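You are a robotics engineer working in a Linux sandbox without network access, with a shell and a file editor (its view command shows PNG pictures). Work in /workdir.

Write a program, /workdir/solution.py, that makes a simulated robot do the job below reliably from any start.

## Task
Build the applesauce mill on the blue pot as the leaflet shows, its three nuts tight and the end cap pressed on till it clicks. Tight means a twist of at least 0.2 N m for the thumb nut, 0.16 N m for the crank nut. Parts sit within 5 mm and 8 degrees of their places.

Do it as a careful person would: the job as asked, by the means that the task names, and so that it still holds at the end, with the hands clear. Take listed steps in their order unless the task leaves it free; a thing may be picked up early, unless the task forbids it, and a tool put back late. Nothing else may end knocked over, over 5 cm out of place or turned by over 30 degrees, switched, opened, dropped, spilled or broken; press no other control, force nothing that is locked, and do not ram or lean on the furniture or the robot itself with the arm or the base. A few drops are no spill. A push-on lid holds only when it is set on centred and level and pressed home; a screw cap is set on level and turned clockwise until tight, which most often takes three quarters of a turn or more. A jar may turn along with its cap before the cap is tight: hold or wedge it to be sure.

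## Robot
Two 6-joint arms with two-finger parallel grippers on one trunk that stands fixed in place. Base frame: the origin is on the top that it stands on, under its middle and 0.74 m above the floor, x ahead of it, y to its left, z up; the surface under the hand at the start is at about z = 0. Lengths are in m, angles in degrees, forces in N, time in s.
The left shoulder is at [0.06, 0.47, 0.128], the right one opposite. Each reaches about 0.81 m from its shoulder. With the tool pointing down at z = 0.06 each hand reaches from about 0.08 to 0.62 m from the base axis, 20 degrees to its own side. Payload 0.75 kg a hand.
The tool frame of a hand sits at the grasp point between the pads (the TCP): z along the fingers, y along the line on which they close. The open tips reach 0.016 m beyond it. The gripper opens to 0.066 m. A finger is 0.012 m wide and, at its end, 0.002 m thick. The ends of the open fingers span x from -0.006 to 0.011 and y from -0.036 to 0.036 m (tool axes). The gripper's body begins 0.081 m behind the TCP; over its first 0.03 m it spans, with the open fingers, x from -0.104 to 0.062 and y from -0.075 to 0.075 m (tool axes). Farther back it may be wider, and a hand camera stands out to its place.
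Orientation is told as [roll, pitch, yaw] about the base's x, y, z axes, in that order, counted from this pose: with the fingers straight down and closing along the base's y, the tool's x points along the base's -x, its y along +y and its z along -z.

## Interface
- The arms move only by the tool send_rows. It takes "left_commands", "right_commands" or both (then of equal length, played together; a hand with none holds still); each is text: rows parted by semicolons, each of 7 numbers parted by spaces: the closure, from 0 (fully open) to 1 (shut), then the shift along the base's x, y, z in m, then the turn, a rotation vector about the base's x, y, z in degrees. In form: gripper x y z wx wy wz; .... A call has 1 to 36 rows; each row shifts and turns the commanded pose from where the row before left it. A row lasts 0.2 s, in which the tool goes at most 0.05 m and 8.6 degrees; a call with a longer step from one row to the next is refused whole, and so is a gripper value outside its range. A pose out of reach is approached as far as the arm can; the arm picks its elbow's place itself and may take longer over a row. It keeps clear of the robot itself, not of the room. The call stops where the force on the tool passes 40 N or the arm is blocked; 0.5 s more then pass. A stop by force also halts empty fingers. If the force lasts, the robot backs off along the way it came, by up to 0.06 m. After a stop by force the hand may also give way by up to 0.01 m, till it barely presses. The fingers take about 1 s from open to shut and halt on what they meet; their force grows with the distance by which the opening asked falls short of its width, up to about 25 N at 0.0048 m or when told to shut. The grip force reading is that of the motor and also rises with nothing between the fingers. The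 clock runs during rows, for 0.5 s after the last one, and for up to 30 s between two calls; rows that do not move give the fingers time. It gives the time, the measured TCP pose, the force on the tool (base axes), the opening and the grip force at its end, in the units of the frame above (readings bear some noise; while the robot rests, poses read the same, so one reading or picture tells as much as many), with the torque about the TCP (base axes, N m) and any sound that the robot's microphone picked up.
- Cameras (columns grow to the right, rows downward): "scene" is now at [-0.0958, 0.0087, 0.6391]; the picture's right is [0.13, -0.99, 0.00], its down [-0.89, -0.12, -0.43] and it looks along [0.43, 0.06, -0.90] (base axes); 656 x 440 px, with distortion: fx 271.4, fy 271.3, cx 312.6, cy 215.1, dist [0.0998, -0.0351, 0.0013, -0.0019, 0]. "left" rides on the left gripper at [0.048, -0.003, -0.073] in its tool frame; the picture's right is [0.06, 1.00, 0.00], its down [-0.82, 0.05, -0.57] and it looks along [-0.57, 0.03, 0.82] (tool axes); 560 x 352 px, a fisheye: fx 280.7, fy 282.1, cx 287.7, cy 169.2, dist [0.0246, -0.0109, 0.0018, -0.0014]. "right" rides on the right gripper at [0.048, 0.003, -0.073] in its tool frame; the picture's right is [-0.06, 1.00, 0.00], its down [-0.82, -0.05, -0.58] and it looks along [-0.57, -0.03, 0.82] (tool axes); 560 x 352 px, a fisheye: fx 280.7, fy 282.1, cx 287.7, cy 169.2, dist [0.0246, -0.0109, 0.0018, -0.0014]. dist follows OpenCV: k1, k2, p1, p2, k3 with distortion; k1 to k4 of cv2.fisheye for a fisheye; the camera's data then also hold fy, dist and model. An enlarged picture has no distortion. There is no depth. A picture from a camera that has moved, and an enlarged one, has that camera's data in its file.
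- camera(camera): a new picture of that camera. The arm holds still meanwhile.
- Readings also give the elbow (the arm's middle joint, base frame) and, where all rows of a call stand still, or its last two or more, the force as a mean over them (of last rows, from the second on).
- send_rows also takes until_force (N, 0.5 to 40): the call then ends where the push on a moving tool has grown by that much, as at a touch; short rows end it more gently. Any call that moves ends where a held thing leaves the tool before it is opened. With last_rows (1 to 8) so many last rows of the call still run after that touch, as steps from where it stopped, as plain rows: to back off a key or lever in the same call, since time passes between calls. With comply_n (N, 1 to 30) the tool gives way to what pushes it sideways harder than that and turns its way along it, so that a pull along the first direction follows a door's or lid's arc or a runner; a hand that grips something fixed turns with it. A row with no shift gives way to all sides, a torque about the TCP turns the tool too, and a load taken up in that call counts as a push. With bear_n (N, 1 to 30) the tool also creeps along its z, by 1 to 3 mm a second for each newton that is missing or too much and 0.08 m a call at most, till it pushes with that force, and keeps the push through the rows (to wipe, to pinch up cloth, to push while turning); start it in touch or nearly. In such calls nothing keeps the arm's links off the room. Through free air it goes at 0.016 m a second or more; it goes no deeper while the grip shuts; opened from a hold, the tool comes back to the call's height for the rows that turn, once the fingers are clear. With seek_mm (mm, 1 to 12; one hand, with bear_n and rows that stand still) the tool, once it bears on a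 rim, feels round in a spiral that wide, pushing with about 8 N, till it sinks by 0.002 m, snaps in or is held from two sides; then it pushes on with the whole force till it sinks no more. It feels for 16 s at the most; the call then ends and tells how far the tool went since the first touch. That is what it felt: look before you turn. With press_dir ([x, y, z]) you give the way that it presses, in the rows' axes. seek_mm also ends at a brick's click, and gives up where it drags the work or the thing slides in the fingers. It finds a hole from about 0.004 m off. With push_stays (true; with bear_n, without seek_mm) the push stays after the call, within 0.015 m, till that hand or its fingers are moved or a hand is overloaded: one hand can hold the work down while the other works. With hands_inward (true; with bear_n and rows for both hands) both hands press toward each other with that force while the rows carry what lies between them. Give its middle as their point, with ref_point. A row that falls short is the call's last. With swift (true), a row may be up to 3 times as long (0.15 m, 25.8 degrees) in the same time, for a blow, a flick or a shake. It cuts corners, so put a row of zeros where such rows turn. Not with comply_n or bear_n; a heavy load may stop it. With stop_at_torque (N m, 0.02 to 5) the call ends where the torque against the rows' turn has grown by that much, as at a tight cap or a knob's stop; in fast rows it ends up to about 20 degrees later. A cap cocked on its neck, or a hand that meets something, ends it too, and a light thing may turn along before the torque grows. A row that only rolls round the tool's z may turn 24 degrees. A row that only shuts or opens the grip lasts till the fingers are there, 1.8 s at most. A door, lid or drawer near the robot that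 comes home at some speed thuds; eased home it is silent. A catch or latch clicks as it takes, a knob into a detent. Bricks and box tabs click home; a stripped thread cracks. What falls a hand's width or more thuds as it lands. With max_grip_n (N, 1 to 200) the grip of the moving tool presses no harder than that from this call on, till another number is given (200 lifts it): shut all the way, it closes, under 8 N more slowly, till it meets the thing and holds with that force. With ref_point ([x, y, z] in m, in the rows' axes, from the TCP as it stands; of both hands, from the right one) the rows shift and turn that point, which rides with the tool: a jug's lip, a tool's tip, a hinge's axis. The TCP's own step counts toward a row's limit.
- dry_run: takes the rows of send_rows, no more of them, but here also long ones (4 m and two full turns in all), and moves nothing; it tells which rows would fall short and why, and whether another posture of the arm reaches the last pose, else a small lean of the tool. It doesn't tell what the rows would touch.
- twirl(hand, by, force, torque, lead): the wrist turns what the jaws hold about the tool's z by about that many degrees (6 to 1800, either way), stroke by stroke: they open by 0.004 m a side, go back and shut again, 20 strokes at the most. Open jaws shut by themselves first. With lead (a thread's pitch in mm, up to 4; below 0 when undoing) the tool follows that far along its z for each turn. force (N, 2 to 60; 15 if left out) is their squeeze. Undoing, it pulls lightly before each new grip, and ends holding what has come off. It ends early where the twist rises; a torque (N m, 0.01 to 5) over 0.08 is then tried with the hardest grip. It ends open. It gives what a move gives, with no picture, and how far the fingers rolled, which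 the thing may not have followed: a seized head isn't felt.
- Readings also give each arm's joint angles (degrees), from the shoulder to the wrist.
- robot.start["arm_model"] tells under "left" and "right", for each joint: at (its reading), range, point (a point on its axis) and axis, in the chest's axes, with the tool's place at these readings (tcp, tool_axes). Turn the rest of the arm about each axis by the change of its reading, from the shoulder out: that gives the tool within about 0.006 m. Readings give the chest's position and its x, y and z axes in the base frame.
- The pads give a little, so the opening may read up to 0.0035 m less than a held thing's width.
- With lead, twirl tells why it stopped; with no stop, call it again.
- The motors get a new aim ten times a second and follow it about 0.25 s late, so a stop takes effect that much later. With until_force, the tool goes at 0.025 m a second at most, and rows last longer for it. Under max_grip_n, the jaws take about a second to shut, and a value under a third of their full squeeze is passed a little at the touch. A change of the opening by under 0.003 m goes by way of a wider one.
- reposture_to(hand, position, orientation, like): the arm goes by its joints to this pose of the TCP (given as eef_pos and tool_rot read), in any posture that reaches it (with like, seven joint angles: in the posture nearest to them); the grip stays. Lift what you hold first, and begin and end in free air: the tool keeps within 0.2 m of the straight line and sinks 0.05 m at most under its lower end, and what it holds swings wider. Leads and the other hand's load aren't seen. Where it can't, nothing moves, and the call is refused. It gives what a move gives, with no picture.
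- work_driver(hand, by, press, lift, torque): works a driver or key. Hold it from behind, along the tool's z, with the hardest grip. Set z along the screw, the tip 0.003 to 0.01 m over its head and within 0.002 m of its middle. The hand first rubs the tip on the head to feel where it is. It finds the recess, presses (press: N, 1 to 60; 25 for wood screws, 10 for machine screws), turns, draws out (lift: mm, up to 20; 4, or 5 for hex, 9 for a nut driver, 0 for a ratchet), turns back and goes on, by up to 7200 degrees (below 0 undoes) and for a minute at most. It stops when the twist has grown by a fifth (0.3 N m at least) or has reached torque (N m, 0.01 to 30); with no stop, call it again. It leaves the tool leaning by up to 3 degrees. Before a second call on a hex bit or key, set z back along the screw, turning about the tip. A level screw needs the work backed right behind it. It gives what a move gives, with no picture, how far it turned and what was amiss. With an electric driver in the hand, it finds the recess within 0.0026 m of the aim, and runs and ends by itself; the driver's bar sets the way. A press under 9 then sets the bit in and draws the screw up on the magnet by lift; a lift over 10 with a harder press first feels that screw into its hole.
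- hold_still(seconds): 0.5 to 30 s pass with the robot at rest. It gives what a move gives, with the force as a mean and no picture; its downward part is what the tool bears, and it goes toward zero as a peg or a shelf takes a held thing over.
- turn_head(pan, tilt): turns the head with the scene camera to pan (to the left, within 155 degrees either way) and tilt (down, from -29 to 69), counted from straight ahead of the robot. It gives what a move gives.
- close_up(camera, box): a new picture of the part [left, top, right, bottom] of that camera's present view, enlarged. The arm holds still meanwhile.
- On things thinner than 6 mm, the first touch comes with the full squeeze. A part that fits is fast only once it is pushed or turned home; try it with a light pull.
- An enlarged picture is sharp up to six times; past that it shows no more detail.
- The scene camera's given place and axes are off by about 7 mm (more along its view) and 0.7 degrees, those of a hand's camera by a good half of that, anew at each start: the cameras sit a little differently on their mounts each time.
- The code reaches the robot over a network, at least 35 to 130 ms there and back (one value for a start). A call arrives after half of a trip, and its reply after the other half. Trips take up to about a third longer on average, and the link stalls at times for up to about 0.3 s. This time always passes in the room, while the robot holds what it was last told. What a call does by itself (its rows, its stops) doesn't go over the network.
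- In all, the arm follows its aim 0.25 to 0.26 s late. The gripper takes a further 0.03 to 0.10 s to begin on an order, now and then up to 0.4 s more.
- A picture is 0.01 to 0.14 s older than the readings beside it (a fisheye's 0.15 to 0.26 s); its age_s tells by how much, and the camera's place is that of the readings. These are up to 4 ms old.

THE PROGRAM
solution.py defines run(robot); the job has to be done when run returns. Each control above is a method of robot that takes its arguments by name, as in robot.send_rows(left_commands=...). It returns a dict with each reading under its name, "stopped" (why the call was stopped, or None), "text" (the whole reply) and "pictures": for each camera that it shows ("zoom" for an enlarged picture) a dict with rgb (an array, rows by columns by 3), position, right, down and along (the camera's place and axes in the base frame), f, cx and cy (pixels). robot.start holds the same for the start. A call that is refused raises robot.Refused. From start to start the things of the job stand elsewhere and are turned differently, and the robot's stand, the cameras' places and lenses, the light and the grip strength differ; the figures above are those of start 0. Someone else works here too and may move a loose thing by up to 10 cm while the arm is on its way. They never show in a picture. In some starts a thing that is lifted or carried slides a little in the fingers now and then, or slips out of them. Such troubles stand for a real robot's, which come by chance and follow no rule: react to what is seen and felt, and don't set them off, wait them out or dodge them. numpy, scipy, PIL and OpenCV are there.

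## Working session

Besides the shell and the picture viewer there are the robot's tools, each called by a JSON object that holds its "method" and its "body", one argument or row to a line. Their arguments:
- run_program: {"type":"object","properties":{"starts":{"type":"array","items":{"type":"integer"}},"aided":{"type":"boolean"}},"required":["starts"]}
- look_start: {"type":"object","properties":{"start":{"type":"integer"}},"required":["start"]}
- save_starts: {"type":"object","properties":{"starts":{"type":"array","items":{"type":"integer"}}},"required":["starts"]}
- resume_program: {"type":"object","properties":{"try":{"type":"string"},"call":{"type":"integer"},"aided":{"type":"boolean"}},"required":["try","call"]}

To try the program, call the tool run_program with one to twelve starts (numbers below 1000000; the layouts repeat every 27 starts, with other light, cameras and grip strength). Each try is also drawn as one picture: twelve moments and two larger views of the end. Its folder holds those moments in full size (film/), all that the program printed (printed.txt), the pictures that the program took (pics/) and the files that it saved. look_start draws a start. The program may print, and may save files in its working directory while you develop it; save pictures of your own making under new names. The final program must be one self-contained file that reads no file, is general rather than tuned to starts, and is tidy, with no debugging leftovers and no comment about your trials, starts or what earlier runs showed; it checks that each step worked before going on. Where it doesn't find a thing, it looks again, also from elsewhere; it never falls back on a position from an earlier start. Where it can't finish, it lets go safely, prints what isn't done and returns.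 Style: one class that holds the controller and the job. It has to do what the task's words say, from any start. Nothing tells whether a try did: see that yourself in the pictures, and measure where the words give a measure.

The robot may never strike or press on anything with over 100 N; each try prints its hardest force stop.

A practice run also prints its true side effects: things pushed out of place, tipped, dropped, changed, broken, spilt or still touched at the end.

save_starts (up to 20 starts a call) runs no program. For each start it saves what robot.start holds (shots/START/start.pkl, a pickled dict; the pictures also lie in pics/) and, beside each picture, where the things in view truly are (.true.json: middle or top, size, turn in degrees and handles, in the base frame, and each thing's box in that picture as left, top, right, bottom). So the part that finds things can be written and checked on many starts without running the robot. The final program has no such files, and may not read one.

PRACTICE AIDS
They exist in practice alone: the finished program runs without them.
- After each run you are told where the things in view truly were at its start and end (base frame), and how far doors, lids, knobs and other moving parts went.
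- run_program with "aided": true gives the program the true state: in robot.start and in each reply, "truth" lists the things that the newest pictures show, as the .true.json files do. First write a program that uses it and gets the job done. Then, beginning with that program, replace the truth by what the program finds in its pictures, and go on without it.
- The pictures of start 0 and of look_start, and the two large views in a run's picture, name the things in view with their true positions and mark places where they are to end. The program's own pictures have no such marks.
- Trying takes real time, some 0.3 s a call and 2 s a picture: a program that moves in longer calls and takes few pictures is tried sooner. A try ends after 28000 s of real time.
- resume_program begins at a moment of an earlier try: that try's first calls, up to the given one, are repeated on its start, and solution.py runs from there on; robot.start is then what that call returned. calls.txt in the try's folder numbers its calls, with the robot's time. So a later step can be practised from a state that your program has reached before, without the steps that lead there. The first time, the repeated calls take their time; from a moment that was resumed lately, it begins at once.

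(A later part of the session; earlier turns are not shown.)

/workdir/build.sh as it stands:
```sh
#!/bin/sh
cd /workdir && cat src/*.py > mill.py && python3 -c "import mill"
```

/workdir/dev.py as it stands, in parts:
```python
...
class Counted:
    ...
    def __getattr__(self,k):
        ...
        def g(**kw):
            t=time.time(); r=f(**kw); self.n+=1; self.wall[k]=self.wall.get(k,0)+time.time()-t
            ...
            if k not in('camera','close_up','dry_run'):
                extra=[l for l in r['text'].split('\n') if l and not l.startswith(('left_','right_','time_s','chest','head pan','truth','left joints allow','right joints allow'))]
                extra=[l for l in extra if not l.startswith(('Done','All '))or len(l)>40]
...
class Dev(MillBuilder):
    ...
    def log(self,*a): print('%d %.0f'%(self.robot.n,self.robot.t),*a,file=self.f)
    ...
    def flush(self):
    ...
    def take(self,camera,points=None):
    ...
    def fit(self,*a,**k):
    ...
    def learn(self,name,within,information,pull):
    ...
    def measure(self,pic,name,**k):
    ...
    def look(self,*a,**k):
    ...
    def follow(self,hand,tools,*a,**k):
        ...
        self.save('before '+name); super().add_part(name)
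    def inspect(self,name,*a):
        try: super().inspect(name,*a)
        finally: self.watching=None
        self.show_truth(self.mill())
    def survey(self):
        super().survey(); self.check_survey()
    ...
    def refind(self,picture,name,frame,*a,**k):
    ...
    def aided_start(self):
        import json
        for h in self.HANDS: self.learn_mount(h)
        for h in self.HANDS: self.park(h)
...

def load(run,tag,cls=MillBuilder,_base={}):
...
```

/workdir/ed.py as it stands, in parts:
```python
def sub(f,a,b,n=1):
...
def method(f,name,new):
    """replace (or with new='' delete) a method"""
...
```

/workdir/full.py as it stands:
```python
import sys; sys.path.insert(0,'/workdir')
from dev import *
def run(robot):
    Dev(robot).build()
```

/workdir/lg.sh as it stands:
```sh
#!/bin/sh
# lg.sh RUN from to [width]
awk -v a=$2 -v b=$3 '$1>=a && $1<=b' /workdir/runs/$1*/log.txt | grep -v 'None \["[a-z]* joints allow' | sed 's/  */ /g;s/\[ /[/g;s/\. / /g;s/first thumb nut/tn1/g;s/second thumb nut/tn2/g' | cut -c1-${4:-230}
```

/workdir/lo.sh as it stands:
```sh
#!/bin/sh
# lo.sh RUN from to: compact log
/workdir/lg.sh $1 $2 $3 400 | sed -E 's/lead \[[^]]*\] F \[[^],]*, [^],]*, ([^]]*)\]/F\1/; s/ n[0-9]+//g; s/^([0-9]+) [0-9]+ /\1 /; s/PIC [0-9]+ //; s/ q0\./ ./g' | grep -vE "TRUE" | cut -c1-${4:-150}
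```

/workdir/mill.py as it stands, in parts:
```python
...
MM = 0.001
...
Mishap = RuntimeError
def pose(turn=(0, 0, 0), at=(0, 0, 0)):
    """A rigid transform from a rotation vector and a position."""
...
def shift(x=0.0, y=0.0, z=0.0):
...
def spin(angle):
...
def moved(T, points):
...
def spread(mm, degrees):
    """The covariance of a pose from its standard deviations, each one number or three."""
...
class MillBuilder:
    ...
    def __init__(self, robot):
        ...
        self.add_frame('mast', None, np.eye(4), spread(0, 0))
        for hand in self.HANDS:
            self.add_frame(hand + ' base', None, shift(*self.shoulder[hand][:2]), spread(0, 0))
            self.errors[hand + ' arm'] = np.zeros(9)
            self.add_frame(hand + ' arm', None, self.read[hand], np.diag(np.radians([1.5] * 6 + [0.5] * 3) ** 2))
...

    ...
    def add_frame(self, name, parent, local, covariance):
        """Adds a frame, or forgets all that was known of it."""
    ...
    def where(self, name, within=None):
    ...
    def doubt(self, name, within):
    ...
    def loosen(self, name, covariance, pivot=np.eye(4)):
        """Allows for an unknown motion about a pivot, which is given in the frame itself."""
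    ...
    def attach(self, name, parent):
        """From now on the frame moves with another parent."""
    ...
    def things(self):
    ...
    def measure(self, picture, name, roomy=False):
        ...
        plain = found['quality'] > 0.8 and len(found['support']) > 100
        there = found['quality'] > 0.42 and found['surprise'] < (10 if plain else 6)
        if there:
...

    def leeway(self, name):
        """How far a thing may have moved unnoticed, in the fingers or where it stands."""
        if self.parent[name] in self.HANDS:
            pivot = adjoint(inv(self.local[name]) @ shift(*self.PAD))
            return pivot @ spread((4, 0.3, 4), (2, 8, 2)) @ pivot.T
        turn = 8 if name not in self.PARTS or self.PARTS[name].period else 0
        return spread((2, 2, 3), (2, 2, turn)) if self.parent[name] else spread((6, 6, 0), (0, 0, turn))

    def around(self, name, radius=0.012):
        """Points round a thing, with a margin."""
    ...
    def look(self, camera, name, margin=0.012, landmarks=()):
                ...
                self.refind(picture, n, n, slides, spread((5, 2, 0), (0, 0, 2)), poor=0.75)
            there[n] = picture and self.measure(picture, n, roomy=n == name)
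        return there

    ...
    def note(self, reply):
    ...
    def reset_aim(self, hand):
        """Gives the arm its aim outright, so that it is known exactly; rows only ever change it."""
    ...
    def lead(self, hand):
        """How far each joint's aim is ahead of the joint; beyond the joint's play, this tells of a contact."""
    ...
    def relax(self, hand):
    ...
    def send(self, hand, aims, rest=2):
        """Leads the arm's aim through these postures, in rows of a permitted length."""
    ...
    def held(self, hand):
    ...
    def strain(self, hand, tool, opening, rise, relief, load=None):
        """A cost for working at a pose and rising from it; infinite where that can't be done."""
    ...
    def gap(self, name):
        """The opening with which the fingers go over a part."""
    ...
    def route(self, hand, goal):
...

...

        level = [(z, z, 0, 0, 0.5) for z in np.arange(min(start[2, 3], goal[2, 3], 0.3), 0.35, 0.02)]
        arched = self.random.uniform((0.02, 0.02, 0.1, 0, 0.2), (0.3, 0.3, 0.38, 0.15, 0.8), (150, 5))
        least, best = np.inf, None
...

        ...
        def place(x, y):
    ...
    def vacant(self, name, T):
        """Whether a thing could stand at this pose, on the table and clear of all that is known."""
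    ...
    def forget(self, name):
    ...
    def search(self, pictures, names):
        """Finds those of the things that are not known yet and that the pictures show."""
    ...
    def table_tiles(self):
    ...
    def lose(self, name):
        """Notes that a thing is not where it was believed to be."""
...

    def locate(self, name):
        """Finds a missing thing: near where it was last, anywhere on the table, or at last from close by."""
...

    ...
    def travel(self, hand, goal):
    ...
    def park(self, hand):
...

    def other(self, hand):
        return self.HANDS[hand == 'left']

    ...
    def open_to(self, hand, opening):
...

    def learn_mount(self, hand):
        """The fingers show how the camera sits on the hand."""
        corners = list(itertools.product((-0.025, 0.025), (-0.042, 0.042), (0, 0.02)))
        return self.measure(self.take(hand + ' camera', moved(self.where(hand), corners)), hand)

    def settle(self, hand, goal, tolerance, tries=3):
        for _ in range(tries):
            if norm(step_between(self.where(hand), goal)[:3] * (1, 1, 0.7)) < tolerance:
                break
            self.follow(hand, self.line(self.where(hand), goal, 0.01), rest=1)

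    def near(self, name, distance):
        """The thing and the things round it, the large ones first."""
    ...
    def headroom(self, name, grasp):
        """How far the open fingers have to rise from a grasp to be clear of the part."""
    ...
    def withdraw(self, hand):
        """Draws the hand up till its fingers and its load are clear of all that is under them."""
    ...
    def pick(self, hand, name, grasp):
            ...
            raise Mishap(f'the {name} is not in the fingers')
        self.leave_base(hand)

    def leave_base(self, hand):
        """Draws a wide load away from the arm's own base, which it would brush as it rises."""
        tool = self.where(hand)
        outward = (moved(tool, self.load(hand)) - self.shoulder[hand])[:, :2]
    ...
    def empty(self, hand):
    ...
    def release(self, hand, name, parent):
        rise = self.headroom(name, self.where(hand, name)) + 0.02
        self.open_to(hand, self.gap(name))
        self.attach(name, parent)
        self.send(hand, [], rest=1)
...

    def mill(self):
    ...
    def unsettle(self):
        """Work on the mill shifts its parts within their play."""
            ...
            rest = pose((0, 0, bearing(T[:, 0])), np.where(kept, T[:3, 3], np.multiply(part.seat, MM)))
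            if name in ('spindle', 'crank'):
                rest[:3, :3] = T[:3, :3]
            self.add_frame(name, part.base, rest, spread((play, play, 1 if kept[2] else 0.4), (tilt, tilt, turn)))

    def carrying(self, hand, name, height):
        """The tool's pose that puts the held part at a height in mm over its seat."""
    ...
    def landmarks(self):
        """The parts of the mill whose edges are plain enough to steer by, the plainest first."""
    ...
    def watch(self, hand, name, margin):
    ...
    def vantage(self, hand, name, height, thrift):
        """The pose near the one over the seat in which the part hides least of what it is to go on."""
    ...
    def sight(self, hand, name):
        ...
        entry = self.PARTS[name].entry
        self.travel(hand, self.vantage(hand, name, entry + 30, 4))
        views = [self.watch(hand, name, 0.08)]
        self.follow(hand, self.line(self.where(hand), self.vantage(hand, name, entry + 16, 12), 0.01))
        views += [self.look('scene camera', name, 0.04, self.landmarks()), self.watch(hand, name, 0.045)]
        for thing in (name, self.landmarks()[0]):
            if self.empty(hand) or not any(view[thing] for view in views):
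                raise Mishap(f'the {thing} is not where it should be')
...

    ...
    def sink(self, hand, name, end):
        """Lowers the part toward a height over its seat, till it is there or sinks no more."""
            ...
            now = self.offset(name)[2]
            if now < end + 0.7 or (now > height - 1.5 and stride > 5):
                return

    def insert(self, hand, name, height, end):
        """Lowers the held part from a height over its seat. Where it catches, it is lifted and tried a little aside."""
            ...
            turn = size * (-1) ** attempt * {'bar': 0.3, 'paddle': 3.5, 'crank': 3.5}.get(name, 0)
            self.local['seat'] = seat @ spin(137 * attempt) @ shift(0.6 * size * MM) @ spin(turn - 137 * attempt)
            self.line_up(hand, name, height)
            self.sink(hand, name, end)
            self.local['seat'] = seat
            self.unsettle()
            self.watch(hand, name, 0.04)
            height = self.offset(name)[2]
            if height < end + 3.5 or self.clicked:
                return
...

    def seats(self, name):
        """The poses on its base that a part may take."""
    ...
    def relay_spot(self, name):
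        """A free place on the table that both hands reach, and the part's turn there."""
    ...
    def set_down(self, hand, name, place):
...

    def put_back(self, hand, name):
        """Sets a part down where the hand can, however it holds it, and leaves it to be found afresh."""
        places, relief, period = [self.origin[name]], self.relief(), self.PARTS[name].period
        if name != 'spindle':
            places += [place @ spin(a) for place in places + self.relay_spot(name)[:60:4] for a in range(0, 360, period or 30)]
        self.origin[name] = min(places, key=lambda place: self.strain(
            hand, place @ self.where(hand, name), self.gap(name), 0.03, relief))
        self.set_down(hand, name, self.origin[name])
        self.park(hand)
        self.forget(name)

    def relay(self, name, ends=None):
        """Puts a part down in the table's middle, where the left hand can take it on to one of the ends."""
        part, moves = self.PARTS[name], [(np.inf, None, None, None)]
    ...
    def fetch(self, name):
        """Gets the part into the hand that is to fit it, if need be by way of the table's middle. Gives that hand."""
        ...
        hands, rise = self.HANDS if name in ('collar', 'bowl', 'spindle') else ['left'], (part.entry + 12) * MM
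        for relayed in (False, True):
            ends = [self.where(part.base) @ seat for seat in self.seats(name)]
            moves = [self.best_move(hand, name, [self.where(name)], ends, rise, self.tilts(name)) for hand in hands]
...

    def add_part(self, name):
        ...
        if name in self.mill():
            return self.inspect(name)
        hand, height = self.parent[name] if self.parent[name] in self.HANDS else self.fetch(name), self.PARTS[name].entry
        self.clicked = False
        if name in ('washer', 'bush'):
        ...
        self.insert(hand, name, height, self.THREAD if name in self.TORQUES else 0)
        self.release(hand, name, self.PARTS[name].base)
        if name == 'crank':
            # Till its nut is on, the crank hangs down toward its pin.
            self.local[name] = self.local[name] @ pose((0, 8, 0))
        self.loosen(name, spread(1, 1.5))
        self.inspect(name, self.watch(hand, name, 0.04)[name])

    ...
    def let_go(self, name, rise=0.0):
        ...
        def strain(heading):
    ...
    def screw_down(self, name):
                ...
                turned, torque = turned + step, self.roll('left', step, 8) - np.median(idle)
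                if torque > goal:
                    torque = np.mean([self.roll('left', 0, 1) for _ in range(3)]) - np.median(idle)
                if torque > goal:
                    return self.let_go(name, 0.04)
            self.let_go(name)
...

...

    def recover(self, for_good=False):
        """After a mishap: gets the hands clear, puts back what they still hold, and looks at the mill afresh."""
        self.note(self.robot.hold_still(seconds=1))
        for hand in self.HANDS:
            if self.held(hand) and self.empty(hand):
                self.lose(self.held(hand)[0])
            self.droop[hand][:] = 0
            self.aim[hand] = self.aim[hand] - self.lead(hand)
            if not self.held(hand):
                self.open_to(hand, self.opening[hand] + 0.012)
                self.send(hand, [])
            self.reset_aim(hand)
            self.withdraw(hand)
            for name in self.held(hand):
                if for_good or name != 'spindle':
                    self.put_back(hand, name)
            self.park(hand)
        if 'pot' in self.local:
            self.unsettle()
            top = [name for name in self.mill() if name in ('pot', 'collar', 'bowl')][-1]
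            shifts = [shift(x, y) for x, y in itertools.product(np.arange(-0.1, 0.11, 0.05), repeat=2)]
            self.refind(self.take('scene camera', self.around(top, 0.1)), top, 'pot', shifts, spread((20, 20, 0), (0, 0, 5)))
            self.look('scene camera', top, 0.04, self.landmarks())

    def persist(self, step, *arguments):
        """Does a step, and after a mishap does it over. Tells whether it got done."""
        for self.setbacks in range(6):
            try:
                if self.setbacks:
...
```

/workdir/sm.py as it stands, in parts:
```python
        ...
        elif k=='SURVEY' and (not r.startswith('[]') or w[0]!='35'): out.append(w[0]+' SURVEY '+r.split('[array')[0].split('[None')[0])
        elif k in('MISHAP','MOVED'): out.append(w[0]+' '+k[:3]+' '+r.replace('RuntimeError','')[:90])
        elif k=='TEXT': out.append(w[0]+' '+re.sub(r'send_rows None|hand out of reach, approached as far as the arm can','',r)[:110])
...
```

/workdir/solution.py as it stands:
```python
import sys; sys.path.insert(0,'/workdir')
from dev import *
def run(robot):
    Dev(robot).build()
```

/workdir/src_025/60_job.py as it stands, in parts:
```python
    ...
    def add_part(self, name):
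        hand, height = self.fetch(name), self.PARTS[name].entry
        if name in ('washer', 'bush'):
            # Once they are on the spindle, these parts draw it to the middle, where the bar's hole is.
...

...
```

```bash
cd /workdir && for r in 189 199 203; do awk '/LINE bush/{f=1} /SAVE before crank /{f=0} f' runs/032_start$r/log.txt | grep -B1 -A1 " PIC " | grep -v "^--" | sed -E 's/ +/ /g; s/ n[0-9]+//g; s/ q0\./ ./g; s/err \[[^]]*\]//; s/PIC [0-9]+//; s/(first|second) thumb nut[^;]*;//g; s/(bowl|paddle|pot|washer)[^;]*;//g' | cut -d' ' -f3- | paste - - - | cut -c1-250; echo; done
```

```text
mv l 1  lead [ 0. 0.8 0.7 -0. -0.5 0.1] F [2.6, -4.3, 3.8] op 0.0251 off [-0.4 -0.4 14. 0.3 -0.1 0. ]	 left bar .92 s1.7;   spindle .55 s1.6;  bush .89 s0.3	off [-0.75 -1.13 15.02 0.19 -0.5 -4.22]
mv l 2  lead [-0.1 0.5 0.4 0.1 0. -0.1] F [6.9, -9.3, 9.5] op 0.0251 off [-0.1 0.1 8.8 0.9 -0. -0. ]	 left bar .92 s0.6;   spindle .77 s1.9;  bush .91 s0.1	off [ 0.25 0.11 9.79 0.9 0.13 -0.02]
mv l 2  lead [-0.2 1.4 0.9 -0.1 -0.4 -0.2] F [0.4, 1.1, 11.6] op 0.0251 off [-0.3 0.9 8.9 0.8 -0. -0.1]	 left bar .92 s0.7;   spindle .69 s1.2;  bush .90 s0.1	off [-0.22 0.94 9.76 0.84 -0.06 -0.07]
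mv l 2  lead [ 0.1 0.6 0. -0. 0.4 -0.2] F [5.7, -9.3, 13.1] op 0.0251 off [ 0.1 -0.1 9.4 1.3 -0.1 -0.1]	 left bar .92 s0.7;   spindle .72 s1.4;  bush .89 s0.1	off [ 0.44 -1.08 9.89 1.34 -0.08 -0.12]
mv l 2  lead [ 0.2 1.2 0.7 -0.2 -0.4 0.3] F [3.3, -4.9, 13.4] op 0.0251 off [0. 0.1 9. 0.8 0.1 0.1]	 left bar .93 s0.6;   spindle .78 s1.9;  bush .91 s0.2	off [ 0.39 0.45 9.71 0.94 -0.14 0.04]
mv l 2  lead [ 0.1 1. 0.9 -0.3 -0.3 0. ] F [3.8, -6.6, 15.9] op 0.0251 off [0. 1.1 8.8 0.9 0.1 0. ]	 left bar .93 s0.6;   spindle .63 s0.9;  bush .90 s0.6	off [-0.81 0.88 9.66 1.26 -0.01 -0.07]
mv l 2  lead [ 0.1 1.3 0.3 0.2 0.1 -0.1] F [1.5, -3.3, 13.1] op 0.0251 off [ 0.3 0.4 8.6 1.1 -0.1 0. ]	 left bar .95 s0.6;   spindle .68 s1.4;  bush .90 s1.2	off [ 1.06 -0.43 9.56 0.55 -0.09 -0. ]
mv l 2  lead [ 0.3 1.6 0.8 0.1 -0.8 -0. ] F [-0.7, 0.8, 14.9] op 0.0251 off [ 0.8 -1. 9. 0.4 -0. -0. ]	 left bar .92 s0.6;   spindle .68 s1.3;  bush .91 s0.7	off [ 0.88 -0.3 9.66 0.35 -0.25 -0.19]
mv l 2  lead [-0. 1.5 0.2 -0. 0.1 -0.1] F [0.6, 1.5, 9.9] op 0.0251 off [ 0.5 0.2 0.1 0.7 0.1 -0.2]	 left bar .91 s0.5;   spindle .58 s1.1;  bush .87 s2.1	off [-0.09 -0.72 0.84 -0.23 0.28 -0.14]
mv l 4  lead [-0. 0.8 -0.4 -0.1 0.2 0.1] F [-4.7, 9.0, -5.6] op 0.0399 off [-0.1 -0.7 0.8 -0.2 0.3 -0.1]	 left bar .92 s4.9;   spindle .60 s1.7; bush .89 s0.6	off [-0.26 -0.3 1.01 0.01 -0.4 -0.14]
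mv l 21  lead [ 0.2 -0.6 0.4 -0. -0. -0.1] F [7.0, 3.2, 3.7] op 0.0399 off [-0.3 -0.3 1. 0. -0.4 -0.1]	 scene bar .90 s2.6;   spindle .44 s3.0;    bush .88 s2.9	off [ 0.03 0.5 0.51 0.49 -0.15 -0.29]

mv l 2  lead [ 0.2 -1.3 0.8 -0.2 -0.6 -0.1] F [9.6, -14.8, 5.7] op 0.0247 off [-0. 0.5 9.9 0.3 -0.2 -0.1]	 left bar .89 s0.7;   spindle .53 s1.5;  bush .88 s0.3	off [ 0.53 0.59 10.39 0.28 -0.18 -1.23]
mv l 2  lead [ 0.1 -0.2 0.3 -0. 0.1 0. ] F [9.0, -13.2, 9.1] op 0.0247 off [-0.2 -0.1 9.8 -0.9 0.4 -0.1]	 left bar .90 s0.7;   spindle! .31 s0.5;  bush .83 s0.2	off [-0.08 -0.1 10.03 -0.94 0.4 -0.13]
mv l 2  lead [ 0.1 1.6 0.7 -0.1 -0.3 0. ] F [4.9, -8.0, 20.0] op 0.0247 off [ 0.2 -0.5 9.9 -0.7 0.4 0.1]	 left bar .91 s0.8;   spindle! .26 s0.9;  bush .81 s0.3	off [ 0.41 -0.28 10.02 -0.78 0.36 -0.03]
mv l 2  lead [ 0.1 1.6 0.6 0. -0.3 0.1] F [1.2, -4.1, 17.4] op 0.0247 off [-0.2 0.2 9.9 -0.6 0.4 0. ]	 left bar .90 s0.8;   spindle! .21 s2.5;  bush .83 s1.0	off [ 0.76 -1.25 9.99 -0.9 0.28 0.01]
mv l 2  lead [ 0. 0.6 0.9 0.3 -0.2 0. ] F [6.1, -8.1, 15.9] op 0.0247 off [-0.8 -1. 3.2 -0.7 0.5 -0. ]	 left bar .89 s0.5;   spindle .57 s3.1;  bush .88 s1.0	off [-0.25 0.25 3.11 -1.22 0.13 0. ]
mv l 4  lead [-0.1 1. -0.4 0.1 0.1 -0.1] F [-10.3, 12.6, -6.7] op 0.0395 off [-0.2 0.2 3.1 -1.2 0.1 0. ]	 left bar .93 s5.4;   spindle! .27 s2.0;  bush .91 s1.8	off [ 0.3 0.23 1.45 -0.38 0.47 0. ]
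mv l 21  lead [ 0.2 -0.6 0.4 -0. -0.2 0.1] F [7.8, 3.6, 5.6] op 0.0395 off [ 0.3 0.2 1.5 -0.4 0.5 0. ]	 scene bar .91 s2.3;   spindle .46 s3.9;   bush .90 s2.9	off [ 0.35 0.15 0.94 -0.67 -0.12 -0.2 ]

mv l 1  lead [-0.2 -0.5 -0.3 0.1 0.4 -0.2] F [9.2, -12.3, 4.1] op 0.025 off [-0. 0.3 6.6 0. 0.1 -0.1]	 left bar .94 s0.9;   spindle .59 s0.7; bush .89 s0.3	off [-0.16 0.36 6.79 -0.15 -0.02 0.43]
mv l 2  lead [-0.2 1.3 1. 0.2 -0.7 -0.2] F [7.5, -8.1, 16.1] op 0.025 off [ 0.2 -0. 8. -0.3 -0.4 -0. ]	 left bar .92 s0.4;   spindle .66 s1.3; bush* .89 s0.6	off [-0.68 0.65 8.53 2.52 3.32 0.08]
mv l 2  lead [ 0.2 1.4 1. -0.1 -0.4 0.2] F [5.0, -8.6, 16.4] op 0.025 off [ 0.6 -0.8 8.1 -0.3 -0.7 0.1]	 left bar .92 s0.6;   spindle .57 s1.1; bush* .83 s0.7	off [-0.25 0.21 8.28 2.56 4.11 0.04]
mv l 2  lead [ 0.2 1.4 0.8 -0.1 -0.2 0.1] F [4.0, -6.9, 16.4] op 0.025 off [ 0.7 -0.7 8.2 -0.3 -0.7 -0. ]	 left bar .91 s1.0;   spindle .56 s1.2; bush* .84 s0.9	off [-0.67 0.03 8.28 1.14 4.56 -0.16]
mv l 2  lead [ 0.2 1.5 0.7 -0.2 -0.3 0. ] F [1.3, -2.0, 16.3] op 0.025 off [ 0.6 -0.3 2.9 -0.2 -0.7 0. ]	 left bar .93 s1.3;   spindle .62 s1.5; bush .84 s0.4	off [ 0.82 -0.33 3.42 0.45 -0.81 0.11]
mv l 4  lead [-0. -0.4 -0.4 -0. 0.2 -0.1] F [-1.2, 2.3, -5.1] op 0.0398 off [ 0.8 -0.3 3.4 0.4 -0.8 0.1]	 left bar .92 s1.4;   spindle! .17 s0.4;  bush .93 s3.4	off [-0.9 -0.04 0.63 0.2 -0.57 0.08]
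mv l 21  lead [ 0.2 -0.6 0.4 -0.1 -0.1 0.1] F [7.2, 4.5, 3.3] op 0.0398 off [-0.9 -0. 0.6 0.2 -0.6 0.1]	 scene bar .91 s1.3;   spindle! .36 s5.5;    bush .87 s2.8	off [-0.55 -0.31 0.07 0.05 -0.77 3.25]
```

```bash
cd /workdir && ./lo.sh 032_start211 36 66 170 | grep -v "^[0-9]* off"; ./lo.sh 032_start195 936 950 170
```

```text
36 CLAIM spring [0.5 -0.18] True .80 c0.00
36 scene spring .80 s0.8
36 SURVEY [] [array([0.54, -0.57]), array([0.55, 0.09])] wall 100
36 SAVE before collar wall 100
36 PICK collar left tilt 0
37 MOVED pot [0.338, 0.159, 0.04] [0.259, 0.12, 0.04] 0
37 mv l 24 err [-2.2 1 -0.8] F-2.3 op 0.0659
38 left collar .83 s3.3
39 mv l 4 err [-0.4 -4.7 2.3] F3.2 op 0.0429
40 left collar .81 s2.1
41 mv l 1 err [-0.3 3.8 -13.4] F-1.0 op 0.0429
42 mv l 2 err [-0.1 2.8 -3.3] F-4.0 op 0.0429
43 mv l 1 err [1.4 -1.6 1.5] F5.0 op 0.0429
44 mv l 1 err [-0.3 -0.2 0.2] F3.9 op 0.0429
46 mv l 4 err [-1.6 1.6 -6.1] F-7.4 op 0.027
47 left collar .77 s2.4
47 HELD collar [1.65 -0.54 -2.93 -0.41 -0.68 -0.16] 0.027
47 SAVE held collar wall 120
48 mv l 13 err [0.4 -1 1.5] F-1.2 op 0.027 off [18.5 -11.9 37.4 0.3 -0.1 -0.1]
49 left pot! .30 s4.8; collar .80 s1.1
50 mv l 3 err [-0.4 1.8 0.4] F-1.5 op 0.027 off [1.1 1.3 22.2 -0.3 0.3 0 ]
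51 scene pot! .06 s0.0; collar .74 s2.1
52 left collar .80 s0.7
52 MISHAP RuntimeError('the pot is not where it should be')
52 SAVE mishap 52 wall 133
55 mv l 1 err [0.4 0.1 -1.7] F-7.5 op 0.027
56 mv l 11 err [-2.3 -1.1 7.8] F10.3 op 0.0274
57 left collar! .08 s0.3
58 mv l 6 err [-0.3 -5.6 11.7] F17.4 op 0.0289
59 mv l 5 err [0.5 -1.5 3.9] F19.1 op 0.0303
61 mv l 4 err [1 5.7 -18.8] F-4.7 op 0.0425
62 MOVED collar [0.205, -0.034, 0.042] [0.215, -0.015, 0.046] 32
62 mv l 28 err [-0.4 2 0.5] F4.0 op 0.0425
66 REFIND pot [0 0 -0.] 4.5s
66 scene 
936 mv l 15 err [-0.6 0.5 0.6] F5.6 op 0.0414 off [0 3.3 4.8 2.1 -0.8 4.6]
938 REFIND crank [-0 0 9.] 1.4s
938 scene bar .90 s1.6; bowl .82 s2.2; paddle .54 s1.5; crank .64 s3.0; bush! .66 s6.2; crank nut! .28 s1.0; tn1 .56 s1.8; grip* .79 s1.7
938 off [-2.9 2.2 3.7 2.4 -0.83 5.56]
938 SAVE before cap wall 2031
938 PICK cap right tilt 15
939 mv r 18 err [0.9 0 1.4] F1.8 op 0.0659
940 right cap .86 s0.5
941 mv r 4 err [0.6 0.4 3.9] F1.0 op 0.032
942 right cap .67 s0.6
943 mv r 1 err [-0.5 -1 -2.9] F4.1 op 0.032
944 mv r 2 err [-0.9 -1.3 -3.3] F10.5 op 0.032
945 mv r 1 err [-0.5 -0.4 -1 ] F3.8 op 0.032
946 MOVED cap [0.509, -0.022, 0.008] [0.504, -0.017, 0.008] 0
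947 mv r 4 err [0.3 -1.5 -10.6] F-5.9 op 0.0169
948 right cap* .69 s3.9
948 HELD cap [-1.01 -0.07 -0.46 0.8 0.14 0.31] 0.0169
949 mv r 16 err [-1.1 -0.1 1.3] F4.1 op 0.0169
950 right cap .63 s0.2
```

```bash
cd /workdir && cat > e.py <<'E'
from ed import *
method('60','learn_mount','''
    def learn_mount(self, hand):
        """The fingers show how the camera sits on the hand."""
        camera, corners = hand + ' camera', list(itertools.product((-0.03, 0.03), (-0.05, 0.05), (0, 0.02)))
        picture = self.take(camera, moved(self.where(hand), corners))
        for offset in itertools.product((0, -0.008, 0.008), repeat=3):
            self.add_frame(camera, hand, self.given_mount[hand] @ shift(*offset), spread(5, 0.4))
            found = self.fit(picture, hand, self.where(hand, camera), self.doubt(hand, camera))
            if found and found['quality'] > 0.8 - 0.04 * self.setbacks:
                return self.learn(hand, camera, found['information'], found['pull'])
        raise Mishap(f'the {hand} camera does not show the fingers plainly')
''')
sub('20',"there = found['quality'] > 0.42 and found['surprise'] < (10 if plain else 6)","there = bool(found['quality'] > 0.42 and found['surprise'] < (10 if plain else 6))")
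sub('20',"""            there[n] = picture and self.measure(picture, n, roomy=n == name)
""","""            there[n] = picture and self.measure(picture, n, roomy=n in (name, 'crank'))
""")
sub('60',"""            if name in ('spindle', 'crank'):
                rest[:3, :3] = T[:3, :3]
""","""            if name == 'spindle' and 'bush' not in self.mill():
                rest[:3, :3] = T[:3, :3]
            elif name == 'crank':
                # The crank hangs down toward its pin till its nut draws it straight.
                rest = rest @ pose((0, np.interp(self.thread['crank nut'], (0, 2), (2.7, 9.5)), 0))
""")
sub('60',"""        self.release(hand, name, self.PARTS[name].base)
        if name == 'crank':
            # Till its nut is on, the crank hangs down toward its pin.
            self.local[name] = self.local[name] @ pose((0, 8, 0))
        self.loosen(name, spread(1, 1.5))
""","""        self.release(hand, name, self.PARTS[name].base)
        self.unsettle()
        self.loosen(name, spread(1, 1.5))
""")
sub('60',"""                if torque > goal:
                    return self.let_go(name, 0.04)
""","""                if torque > goal:
                    self.thread[name] = 0
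                    return self.let_go(name, 0.04)
""")
sub('60',"""        rise = self.headroom(name, self.where(hand, name)) + 0.02
        self.open_to""","""        rise = self.headroom(name, self.where(hand, name)) + 0.02
        self.relax(hand)
        self.open_to""")
sub('60',"""        self.travel(hand, self.vantage(hand, name, entry + 30, 4))
""","""        self.travel(hand, self.vantage(hand, name, entry + 30, 4))
        self.unsettle()
""")
sub('60',"""        for thing in (name, self.landmarks()[0]):
""","""        for thing in (name, self.landmarks()[0], *({self.PARTS[name].base} - {'spindle', 'bowl'})):
""")
sub('60',"if now < end + 0.7 or (now > height - 1.5 and stride > 5):","if now < end + 0.7 or (now > height - 1.5 and stride > 5) or self.clicked:")
sub('60','''    def insert(self, hand''','''    def stir(self, hand, name):
        """Rubs the part round on the rim that it has caught on, till it sinks into the hole. Tells whether it did."""
        height = self.offset(name)[2]
        tool = self.carrying(hand, name, height - 3.5)
        for radius in (0.8, 1.3, 1.9, 2.6):
            self.follow(hand, [shift(*spin(a)[:2, 0] * radius * MM) @ tool for a in range(0, 360, 30)], False, rest=0)
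            if self.offset(name)[2] < height - 1.5:
                return True
        return False

    def insert(self, hand''')
sub('60',"""            self.local['seat'] = seat
            self.unsettle()
            self.watch(hand, name, 0.04)
            height = self.offset(name)[2]
""","""            self.local['seat'] = seat
            if name == 'bush' and end + 3.5 < self.offset(name)[2] < 12 and self.stir(hand, name):
                self.sink(hand, name, end)
            self.unsettle()
            if not (self.watch(hand, name, 0.04)[name] or self.clicked or self.watch(hand, name, 0.03)[name]):
                raise Mishap(f'the {name} has shifted in the fingers')
            height = self.offset(name)[2]
""")
sub('40',"np.arange(min(start[2, 3], goal[2, 3], 0.3), 0.35, 0.02)]","np.arange(0.14, 0.35, 0.02)]")
sub('40',"self.random.uniform((0.02, 0.02, 0.1, 0, 0.2)","self.random.uniform((0.08, 0.08, 0.14, 0, 0.2)")
sub('50','''    def locate(self, name):''','''    def review(self):
        """Looks whether the things on the table still stand where they were, and finds those that were moved."""
        tiles, camera = self.table_tiles(), 'scene camera'
        for name in [n for n in self.SOUGHT[2:] if n in self.local and (n not in self.mill() or self.mill() == [n])]:
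            fits = [self.fit(tile, name, self.where(name, camera), self.doubt(name, camera)) for tile in tiles]
            if max((fit['quality'] for fit in fits if fit), default=1) < 0.45:
                before = dict(self.local), self.cov.copy()
                self.forget(name)
                self.search(tiles, [name])
                if name not in self.local:
                    self.local, self.cov = before

    def locate(self, name):''')
E
python3 e.py && ./build.sh && cat > t_a.py <<'E'
from dev import *
m=load('032_start197',2); m.take=lambda *a:m.pic; t=time.time(); m.learn_mount('left'); print((m.local['left camera']-m.given_mount['left'])[:3,3]*1e3,time.time()-t)
E
OMP_NUM_THREADS=1 python3 t_a.py; ./lo.sh 032_start211 66 80 170 | grep -v "^[0-9]* off"
```

```text
[-4.1  8.5  9. ] 0.2920687198638916
66 REFIND pot [0 0 -0.] 4.5s
66 scene 
67 scene pot! .05 s0.6
67 SAVE before collar wall 162
68 scene 
69 scene 
70 scene 
71 scene 
72 scene 
73 scene 
74 scene 
75 CLAIM collar [0.23 -0.02] False .24 c0.16
75 scene collar! .24 s0.4
76 CLAIM collar [0.27 0.14] False .19 c0.02
76 scene collar! .19 s0.3
77 mv l 24 err [-0.6 1.4 1.7] F-5.4 op 0.0659
78 left 
79 left 
```

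```bash
cd /workdir && cat > t_a.py <<'E'
import glob,re,collections,numpy as np
S=collections.defaultdict(list)
for d in sorted(sum([glob.glob('runs/%s*/log.txt'%r) for r in ('027','028','031','032')],[])):
    name=None
    for l in open(d):
        w=l.split()
        if not l[0].isdigit() or len(w)<3: continue
        if w[2]=='SAVE' and w[3]=='held': name=l.split('held ')[1].split(' wall')[0]
        elif w[2]=='off': o=np.array(l.split('[')[1].split(']')[0].split(),float)
        elif w[2]=='MISHAP': name=None
        elif name and w[2] in('SAVE','TRUE'): S[name].append([np.hypot(*o[:2]),o[2],np.hypot(*o[3:5])]); name=None
np.set_printoptions(precision=1,suppress=True)
for n,v in S.items(): v=np.sort(v,0); print(n,'xy',v[-3:,0],'z',v[:2,1],v[-3:,1],'tilt',v[-3:,2])
E
python3 t_a.py
```

```text
collar xy [2.  2.1 2.1] z [-1.3 -1.1] [0.7 0.8 1.7] tilt [0.4 0.5 0.6]
bowl xy [1.7 1.7 1.7] z [-1.3 -1.2] [-0.7 -0.6  0.1] tilt [0.5 0.5 0.6]
sieve xy [1.8 2.1 2.1] z [0.  0.1] [1.1 1.4 2.4] tilt [0.6 0.7 1.5]
spindle xy [1.9 2.4 2.8] z [-0.8 -0.5] [0.8 1.1 2.8] tilt [0.9 0.9 1. ]
paddle xy [2.6 2.9 3.8] z [-1.1 -0.3] [2.3 3.  3.8] tilt [1.6 1.8 3.9]
spring xy [2.1 3.5 3.6] z [-0.3 -0. ] [2.5 2.7 3. ] tilt [ 2.4  3.4 12.2]
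washer xy [1.2 1.3 2. ] z [-0.8 -0.1] [0.5 0.7 0.8] tilt [0.9 1.  1.3]
bar xy [1.  1.2 1.2] z [-0.2 -0.2] [0.2 0.2 0.2] tilt [0.8 0.9 1.1]
first thumb nut xy [0.8 1.2 1.5] z [4.2 4.7] [5.7 6.1 6.5] tilt [1.5 1.9 2.4]
second thumb nut xy [0.8 1.1 1.3] z [4.5 4.7] [5.6 5.8 6. ] tilt [1.6 1.6 1.9]
bush xy [0.8 1.  1.3] z [-0.5 -0.3] [0.5 0.5 0.9] tilt [0.7 0.8 0.9]
crank xy [1.7 1.8 1.8] z [0.4 0.6] [1.4 2.3 2.7] tilt [10.3 11.  11.3]
crank nut xy [2.1 2.4 4.7] z [4.9 5.4] [7.  7.3 7.6] tilt [1.2 1.9 2. ]
grip xy [ 3.6  3.9 12.3] z [-7.7  1. ] [3.7 3.9 4.7] tilt [2.8 3.1 4.2]
cap xy [2.8 5.  5.3] z [-10.1   1.1] [3.3 4.  4.8] tilt [5.  5.3 9.9]
```

```bash
cd /workdir && cat > e.py <<'E'
from ed import *
method('60','inspect','''
    def inspect(self, name, seen=False, again=False):
        """Makes sure that a part which has been let go sits in its place."""
        proud = name in (*self.TORQUES, 'cap')
        if not (seen and proud):
            self.park_both()
            seen = self.look('scene camera', name, 0.05, self.landmarks())[name] is not False or seen
        if not seen:
            if again:
                self.lose(name)
            raise Mishap(f'the {name} is not on the mill')
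        x, y, z = self.local[name][:3, 3] / MM - self.PARTS[name].seat
        if np.hypot(x, y) > 7 or z > (13 if proud else 6.5):
            self.attach(name, None)
            raise Mishap(f'the {name} does not sit right')
        self.unsettle()
''')
sub('60',"            return self.inspect(name)\n","            return self.inspect(name, again=True)\n")
sub('60','''    def other(self, hand):''','''    def park_both(self):
        for hand in self.HANDS:
            self.park(hand)

    def other(self, hand):''')
sub('50',"""        for hand in self.HANDS:
            self.park(hand)
        if name in self.origin:""","""        self.park_both()
        if name in self.origin:""")
sub('60',"""        hand, height = self.parent[name] if self.parent[name] in self.HANDS else self.fetch(name), self.PARTS[name].entry
""","""        hand, height = self.fetch(name), self.PARTS[name].entry
""")
sub('60',"""        for relayed in (False, True):
""","""        if self.parent[name] in self.HANDS:
            hand, relief = self.parent[name], self.relief()
            self.add_frame('seat', part.base, min(self.seats(name), key=lambda seat: self.strain(
                hand, self.where(part.base) @ seat @ self.where(hand, name), self.gap(name), rise, relief)), spread(0, 0))
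            return hand
        for relayed in (False, True):
""")
method('60','recover','''
    def recover(self, for_good=False):
        """After a mishap: gets the hands clear, looks at everything afresh, and puts back what is still held."""
        self.note(self.robot.hold_still(seconds=1))
        for hand in self.HANDS:
            if self.held(hand) and self.empty(hand):
                self.lose(self.held(hand)[0])
            self.droop[hand][:] = 0
            self.aim[hand] = self.aim[hand] - self.lead(hand)
            if not self.held(hand):
                self.open_to(hand, self.opening[hand] + 0.012)
                self.send(hand, [])
            self.reset_aim(hand)
            self.withdraw(hand)
            self.park(hand)
        if 'scene camera' in self.local:
            self.review()
        if len(self.mill()) > 1:
            self.unsettle()
            top = self.mill()[:3][-1]
            shifts = [shift(x, y) for x, y in itertools.product(np.arange(-0.1, 0.11, 0.04), repeat=2)]
            self.refind(self.take('scene camera', self.around(top, 0.1)), top, 'pot', shifts, spread((15, 15, 0), (0, 0, 5)))
            self.look('scene camera', top, 0.04, self.landmarks())
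        for hand in self.HANDS:
            for name in self.held(hand):
                if for_good or name not in ('collar', 'spindle') or self.setbacks > 2:
                    self.put_back(hand, name)
''')
method('60','put_back','''
    def put_back(self, hand, name):
        """Sets a part down where the hand can, however it holds it, and leaves it to be found afresh."""
        places, relief, period = [self.origin[name]], self.relief(), self.PARTS[name].period
        if name != 'spindle':
            places = [place for place in places if place[2, 3] < 0.01 and self.vacant(name, place)]
            places = [place @ spin(a) for place in places + self.relay_spot(name)[:60:4] for a in range(0, 360, period or 30)]
        self.origin[name] = min(places, key=lambda place: self.strain(
            hand, place @ self.where(hand, name), self.gap(name), 0.03, relief))
        self.set_down(hand, name, self.origin[name])
        self.park(hand)
        self.forget(name)
''')
sub('60',"""        self.leave_base(hand)

""","""        self.leave_base(hand)
        if self.origin[name][2, 3] > 0.03:
            self.withdraw(hand)

""")
sub('dev.py',"def inspect(self,name,*a):\n        try: super().inspect(name,*a)","def inspect(self,name,*a,**k):\n        try: super().inspect(name,*a,**k)")
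sub('dev.py',"    def survey(self):","""    def review(self):
        b={n:self.where(n) for n in self.things()}; t=time.time(); super().review(); self.flush()
        self.log('REVIEW','%.0fs'%(time.time()-t),[(n,((self.where(n)-T)[:2,3]*1e3).round()) for n,T in b.items() if norm((self.where(n)-T)[:2,3])>.004])
    def stir(self,*a):
        r=super().stir(*a); self.log('STIR',r); return r
    def survey(self):""")
sub('dev.py',"'left joints allow','right joints allow'","'left joints allow','right joints allow','stops so far'")
sub('sm.py',"elif k in('MISHAP','MOVED'):","elif k in('MISHAP','MOVED','STIR') or k=='REVIEW' and '[]' not in r:")
E
python3 e.py && ./build.sh && cat > t_a.py <<'E'
from dev import *
import glob
for r in sorted(glob.glob('runs/032*')):
    run=r[5:]
    ps=sorted(int(p[-8:-4]) for p in glob.glob(r+'/st/p[0-9]*.pkl'))
    n=[int(l.split()[0]) for l in open(r+'/log.txt') if 'CLAIM bowl' in l][0]
    tiles=[load(run,p).pic for p in range(n-6,n)]
    m=load(run,'before_collar'); c='scene camera'; out=[]; t=time.time()
    for name in m.SOUGHT[2:]:
        if name not in m.local: continue
        fits=[m.fit(t_,name,m.where(name,c),m.doubt(name,c)) for t_ in tiles]
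        out.append('%s %d'%(name[:3],100*max((f['quality'] for f in fits if f),default=1)))
    print(run[-3:],' '.join(out),'%.1fs'%(time.time()-t))
E
OMP_NUM_THREADS=1 python3 t_a.py
```

```text
189 bow 76 pot 90 col 95 sie 88 bar 95 pad 80 hol 78 fir 80 sec 80 was 82 bus 97 cra 83 gri 78 cap 80 cra 69 spr 80 1.6s
190 bow 73 pot 87 col 92 sie 91 bar 78 pad 92 hol 88 fir 79 sec 100 was 82 bus 88 cra 85 gri 81 cap 68 cra 64 spr 69 1.4s
191 bow 70 pot 94 col 95 sie 92 bar 95 pad 88 hol 81 fir 78 sec 79 was 88 bus 85 cra 78 gri 78 cap 79 cra 66 spr 81 1.4s
194 bow 77 pot 84 col 88 sie 77 bar 94 pad 85 hol 70 fir 78 sec 81 was 82 bus 91 cra 82 gri 75 cap 71 cra 72 spr 75 1.4s
195 bow 73 pot 92 col 92 sie 75 bar 95 pad 86 hol 78 fir 80 sec 84 was 86 bus 90 cra 79 gri 76 cap 75 cra 69 spr 72 1.4s
197 bow 75 pot 94 col 98 sie 98 bar 95 pad 82 hol 77 fir 77 sec 79 was 81 bus 89 cra 80 gri 75 cap 79 cra 79 spr 86 1.4s
199 bow 72 pot 88 col 83 sie 86 bar 82 pad 83 hol 92 fir 72 sec 77 was 82 bus 90 cra 81 gri 66 cap 72 cra 72 spr 79 1.4s
200 bow 69 pot 95 col 94 sie 83 bar 95 pad 85 hol 79 fir 75 sec 75 was 83 bus 87 cra 69 gri 76 cap 66 cra 70 spr 72 1.4s
203 bow 70 pot 95 col 90 sie 89 bar 96 pad 79 hol 75 fir 82 sec 81 was 88 bus 93 cra 83 gri 78 cap 63 cra 63 spr 71 1.5s
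207 bow 72 pot 95 col 94 sie 88 bar 95 pad 93 hol 75 fir 79 sec 100 was 87 bus 93 cra 83 gri 78 cap 76 cra 79 spr 81 1.5s
211 bow 74 pot 95 sie 86 bar 95 pad 88 hol 85 fir 75 sec 74 was 83 bus 91 cra 84 gri 79 cap 77 cra 70 spr 77 1.3s
215 bow 83 pot 86 sie 88 bar 96 pad 91 hol 80 fir 77 sec 75 was 86 bus 92 cra 82 gri 84 cap 72 cra 71 spr 70 1.3s
```

```bash
cd /workdir && cat > e.py <<'E'
from ed import *
sub('50',"""        for name in [n for n in self.SOUGHT[2:] if n in self.local and (n not in self.mill() or self.mill() == [n])]:
""","""        loose = [name for name in self.SOUGHT[2:] if name in self.local and not self.parent[name]]
        for name in [name for name in loose if name != 'pot' or self.mill() == ['pot']]:
""")
E
python3 e.py && ./build.sh && cp full.py solution.py
```

```text
(no output)
```

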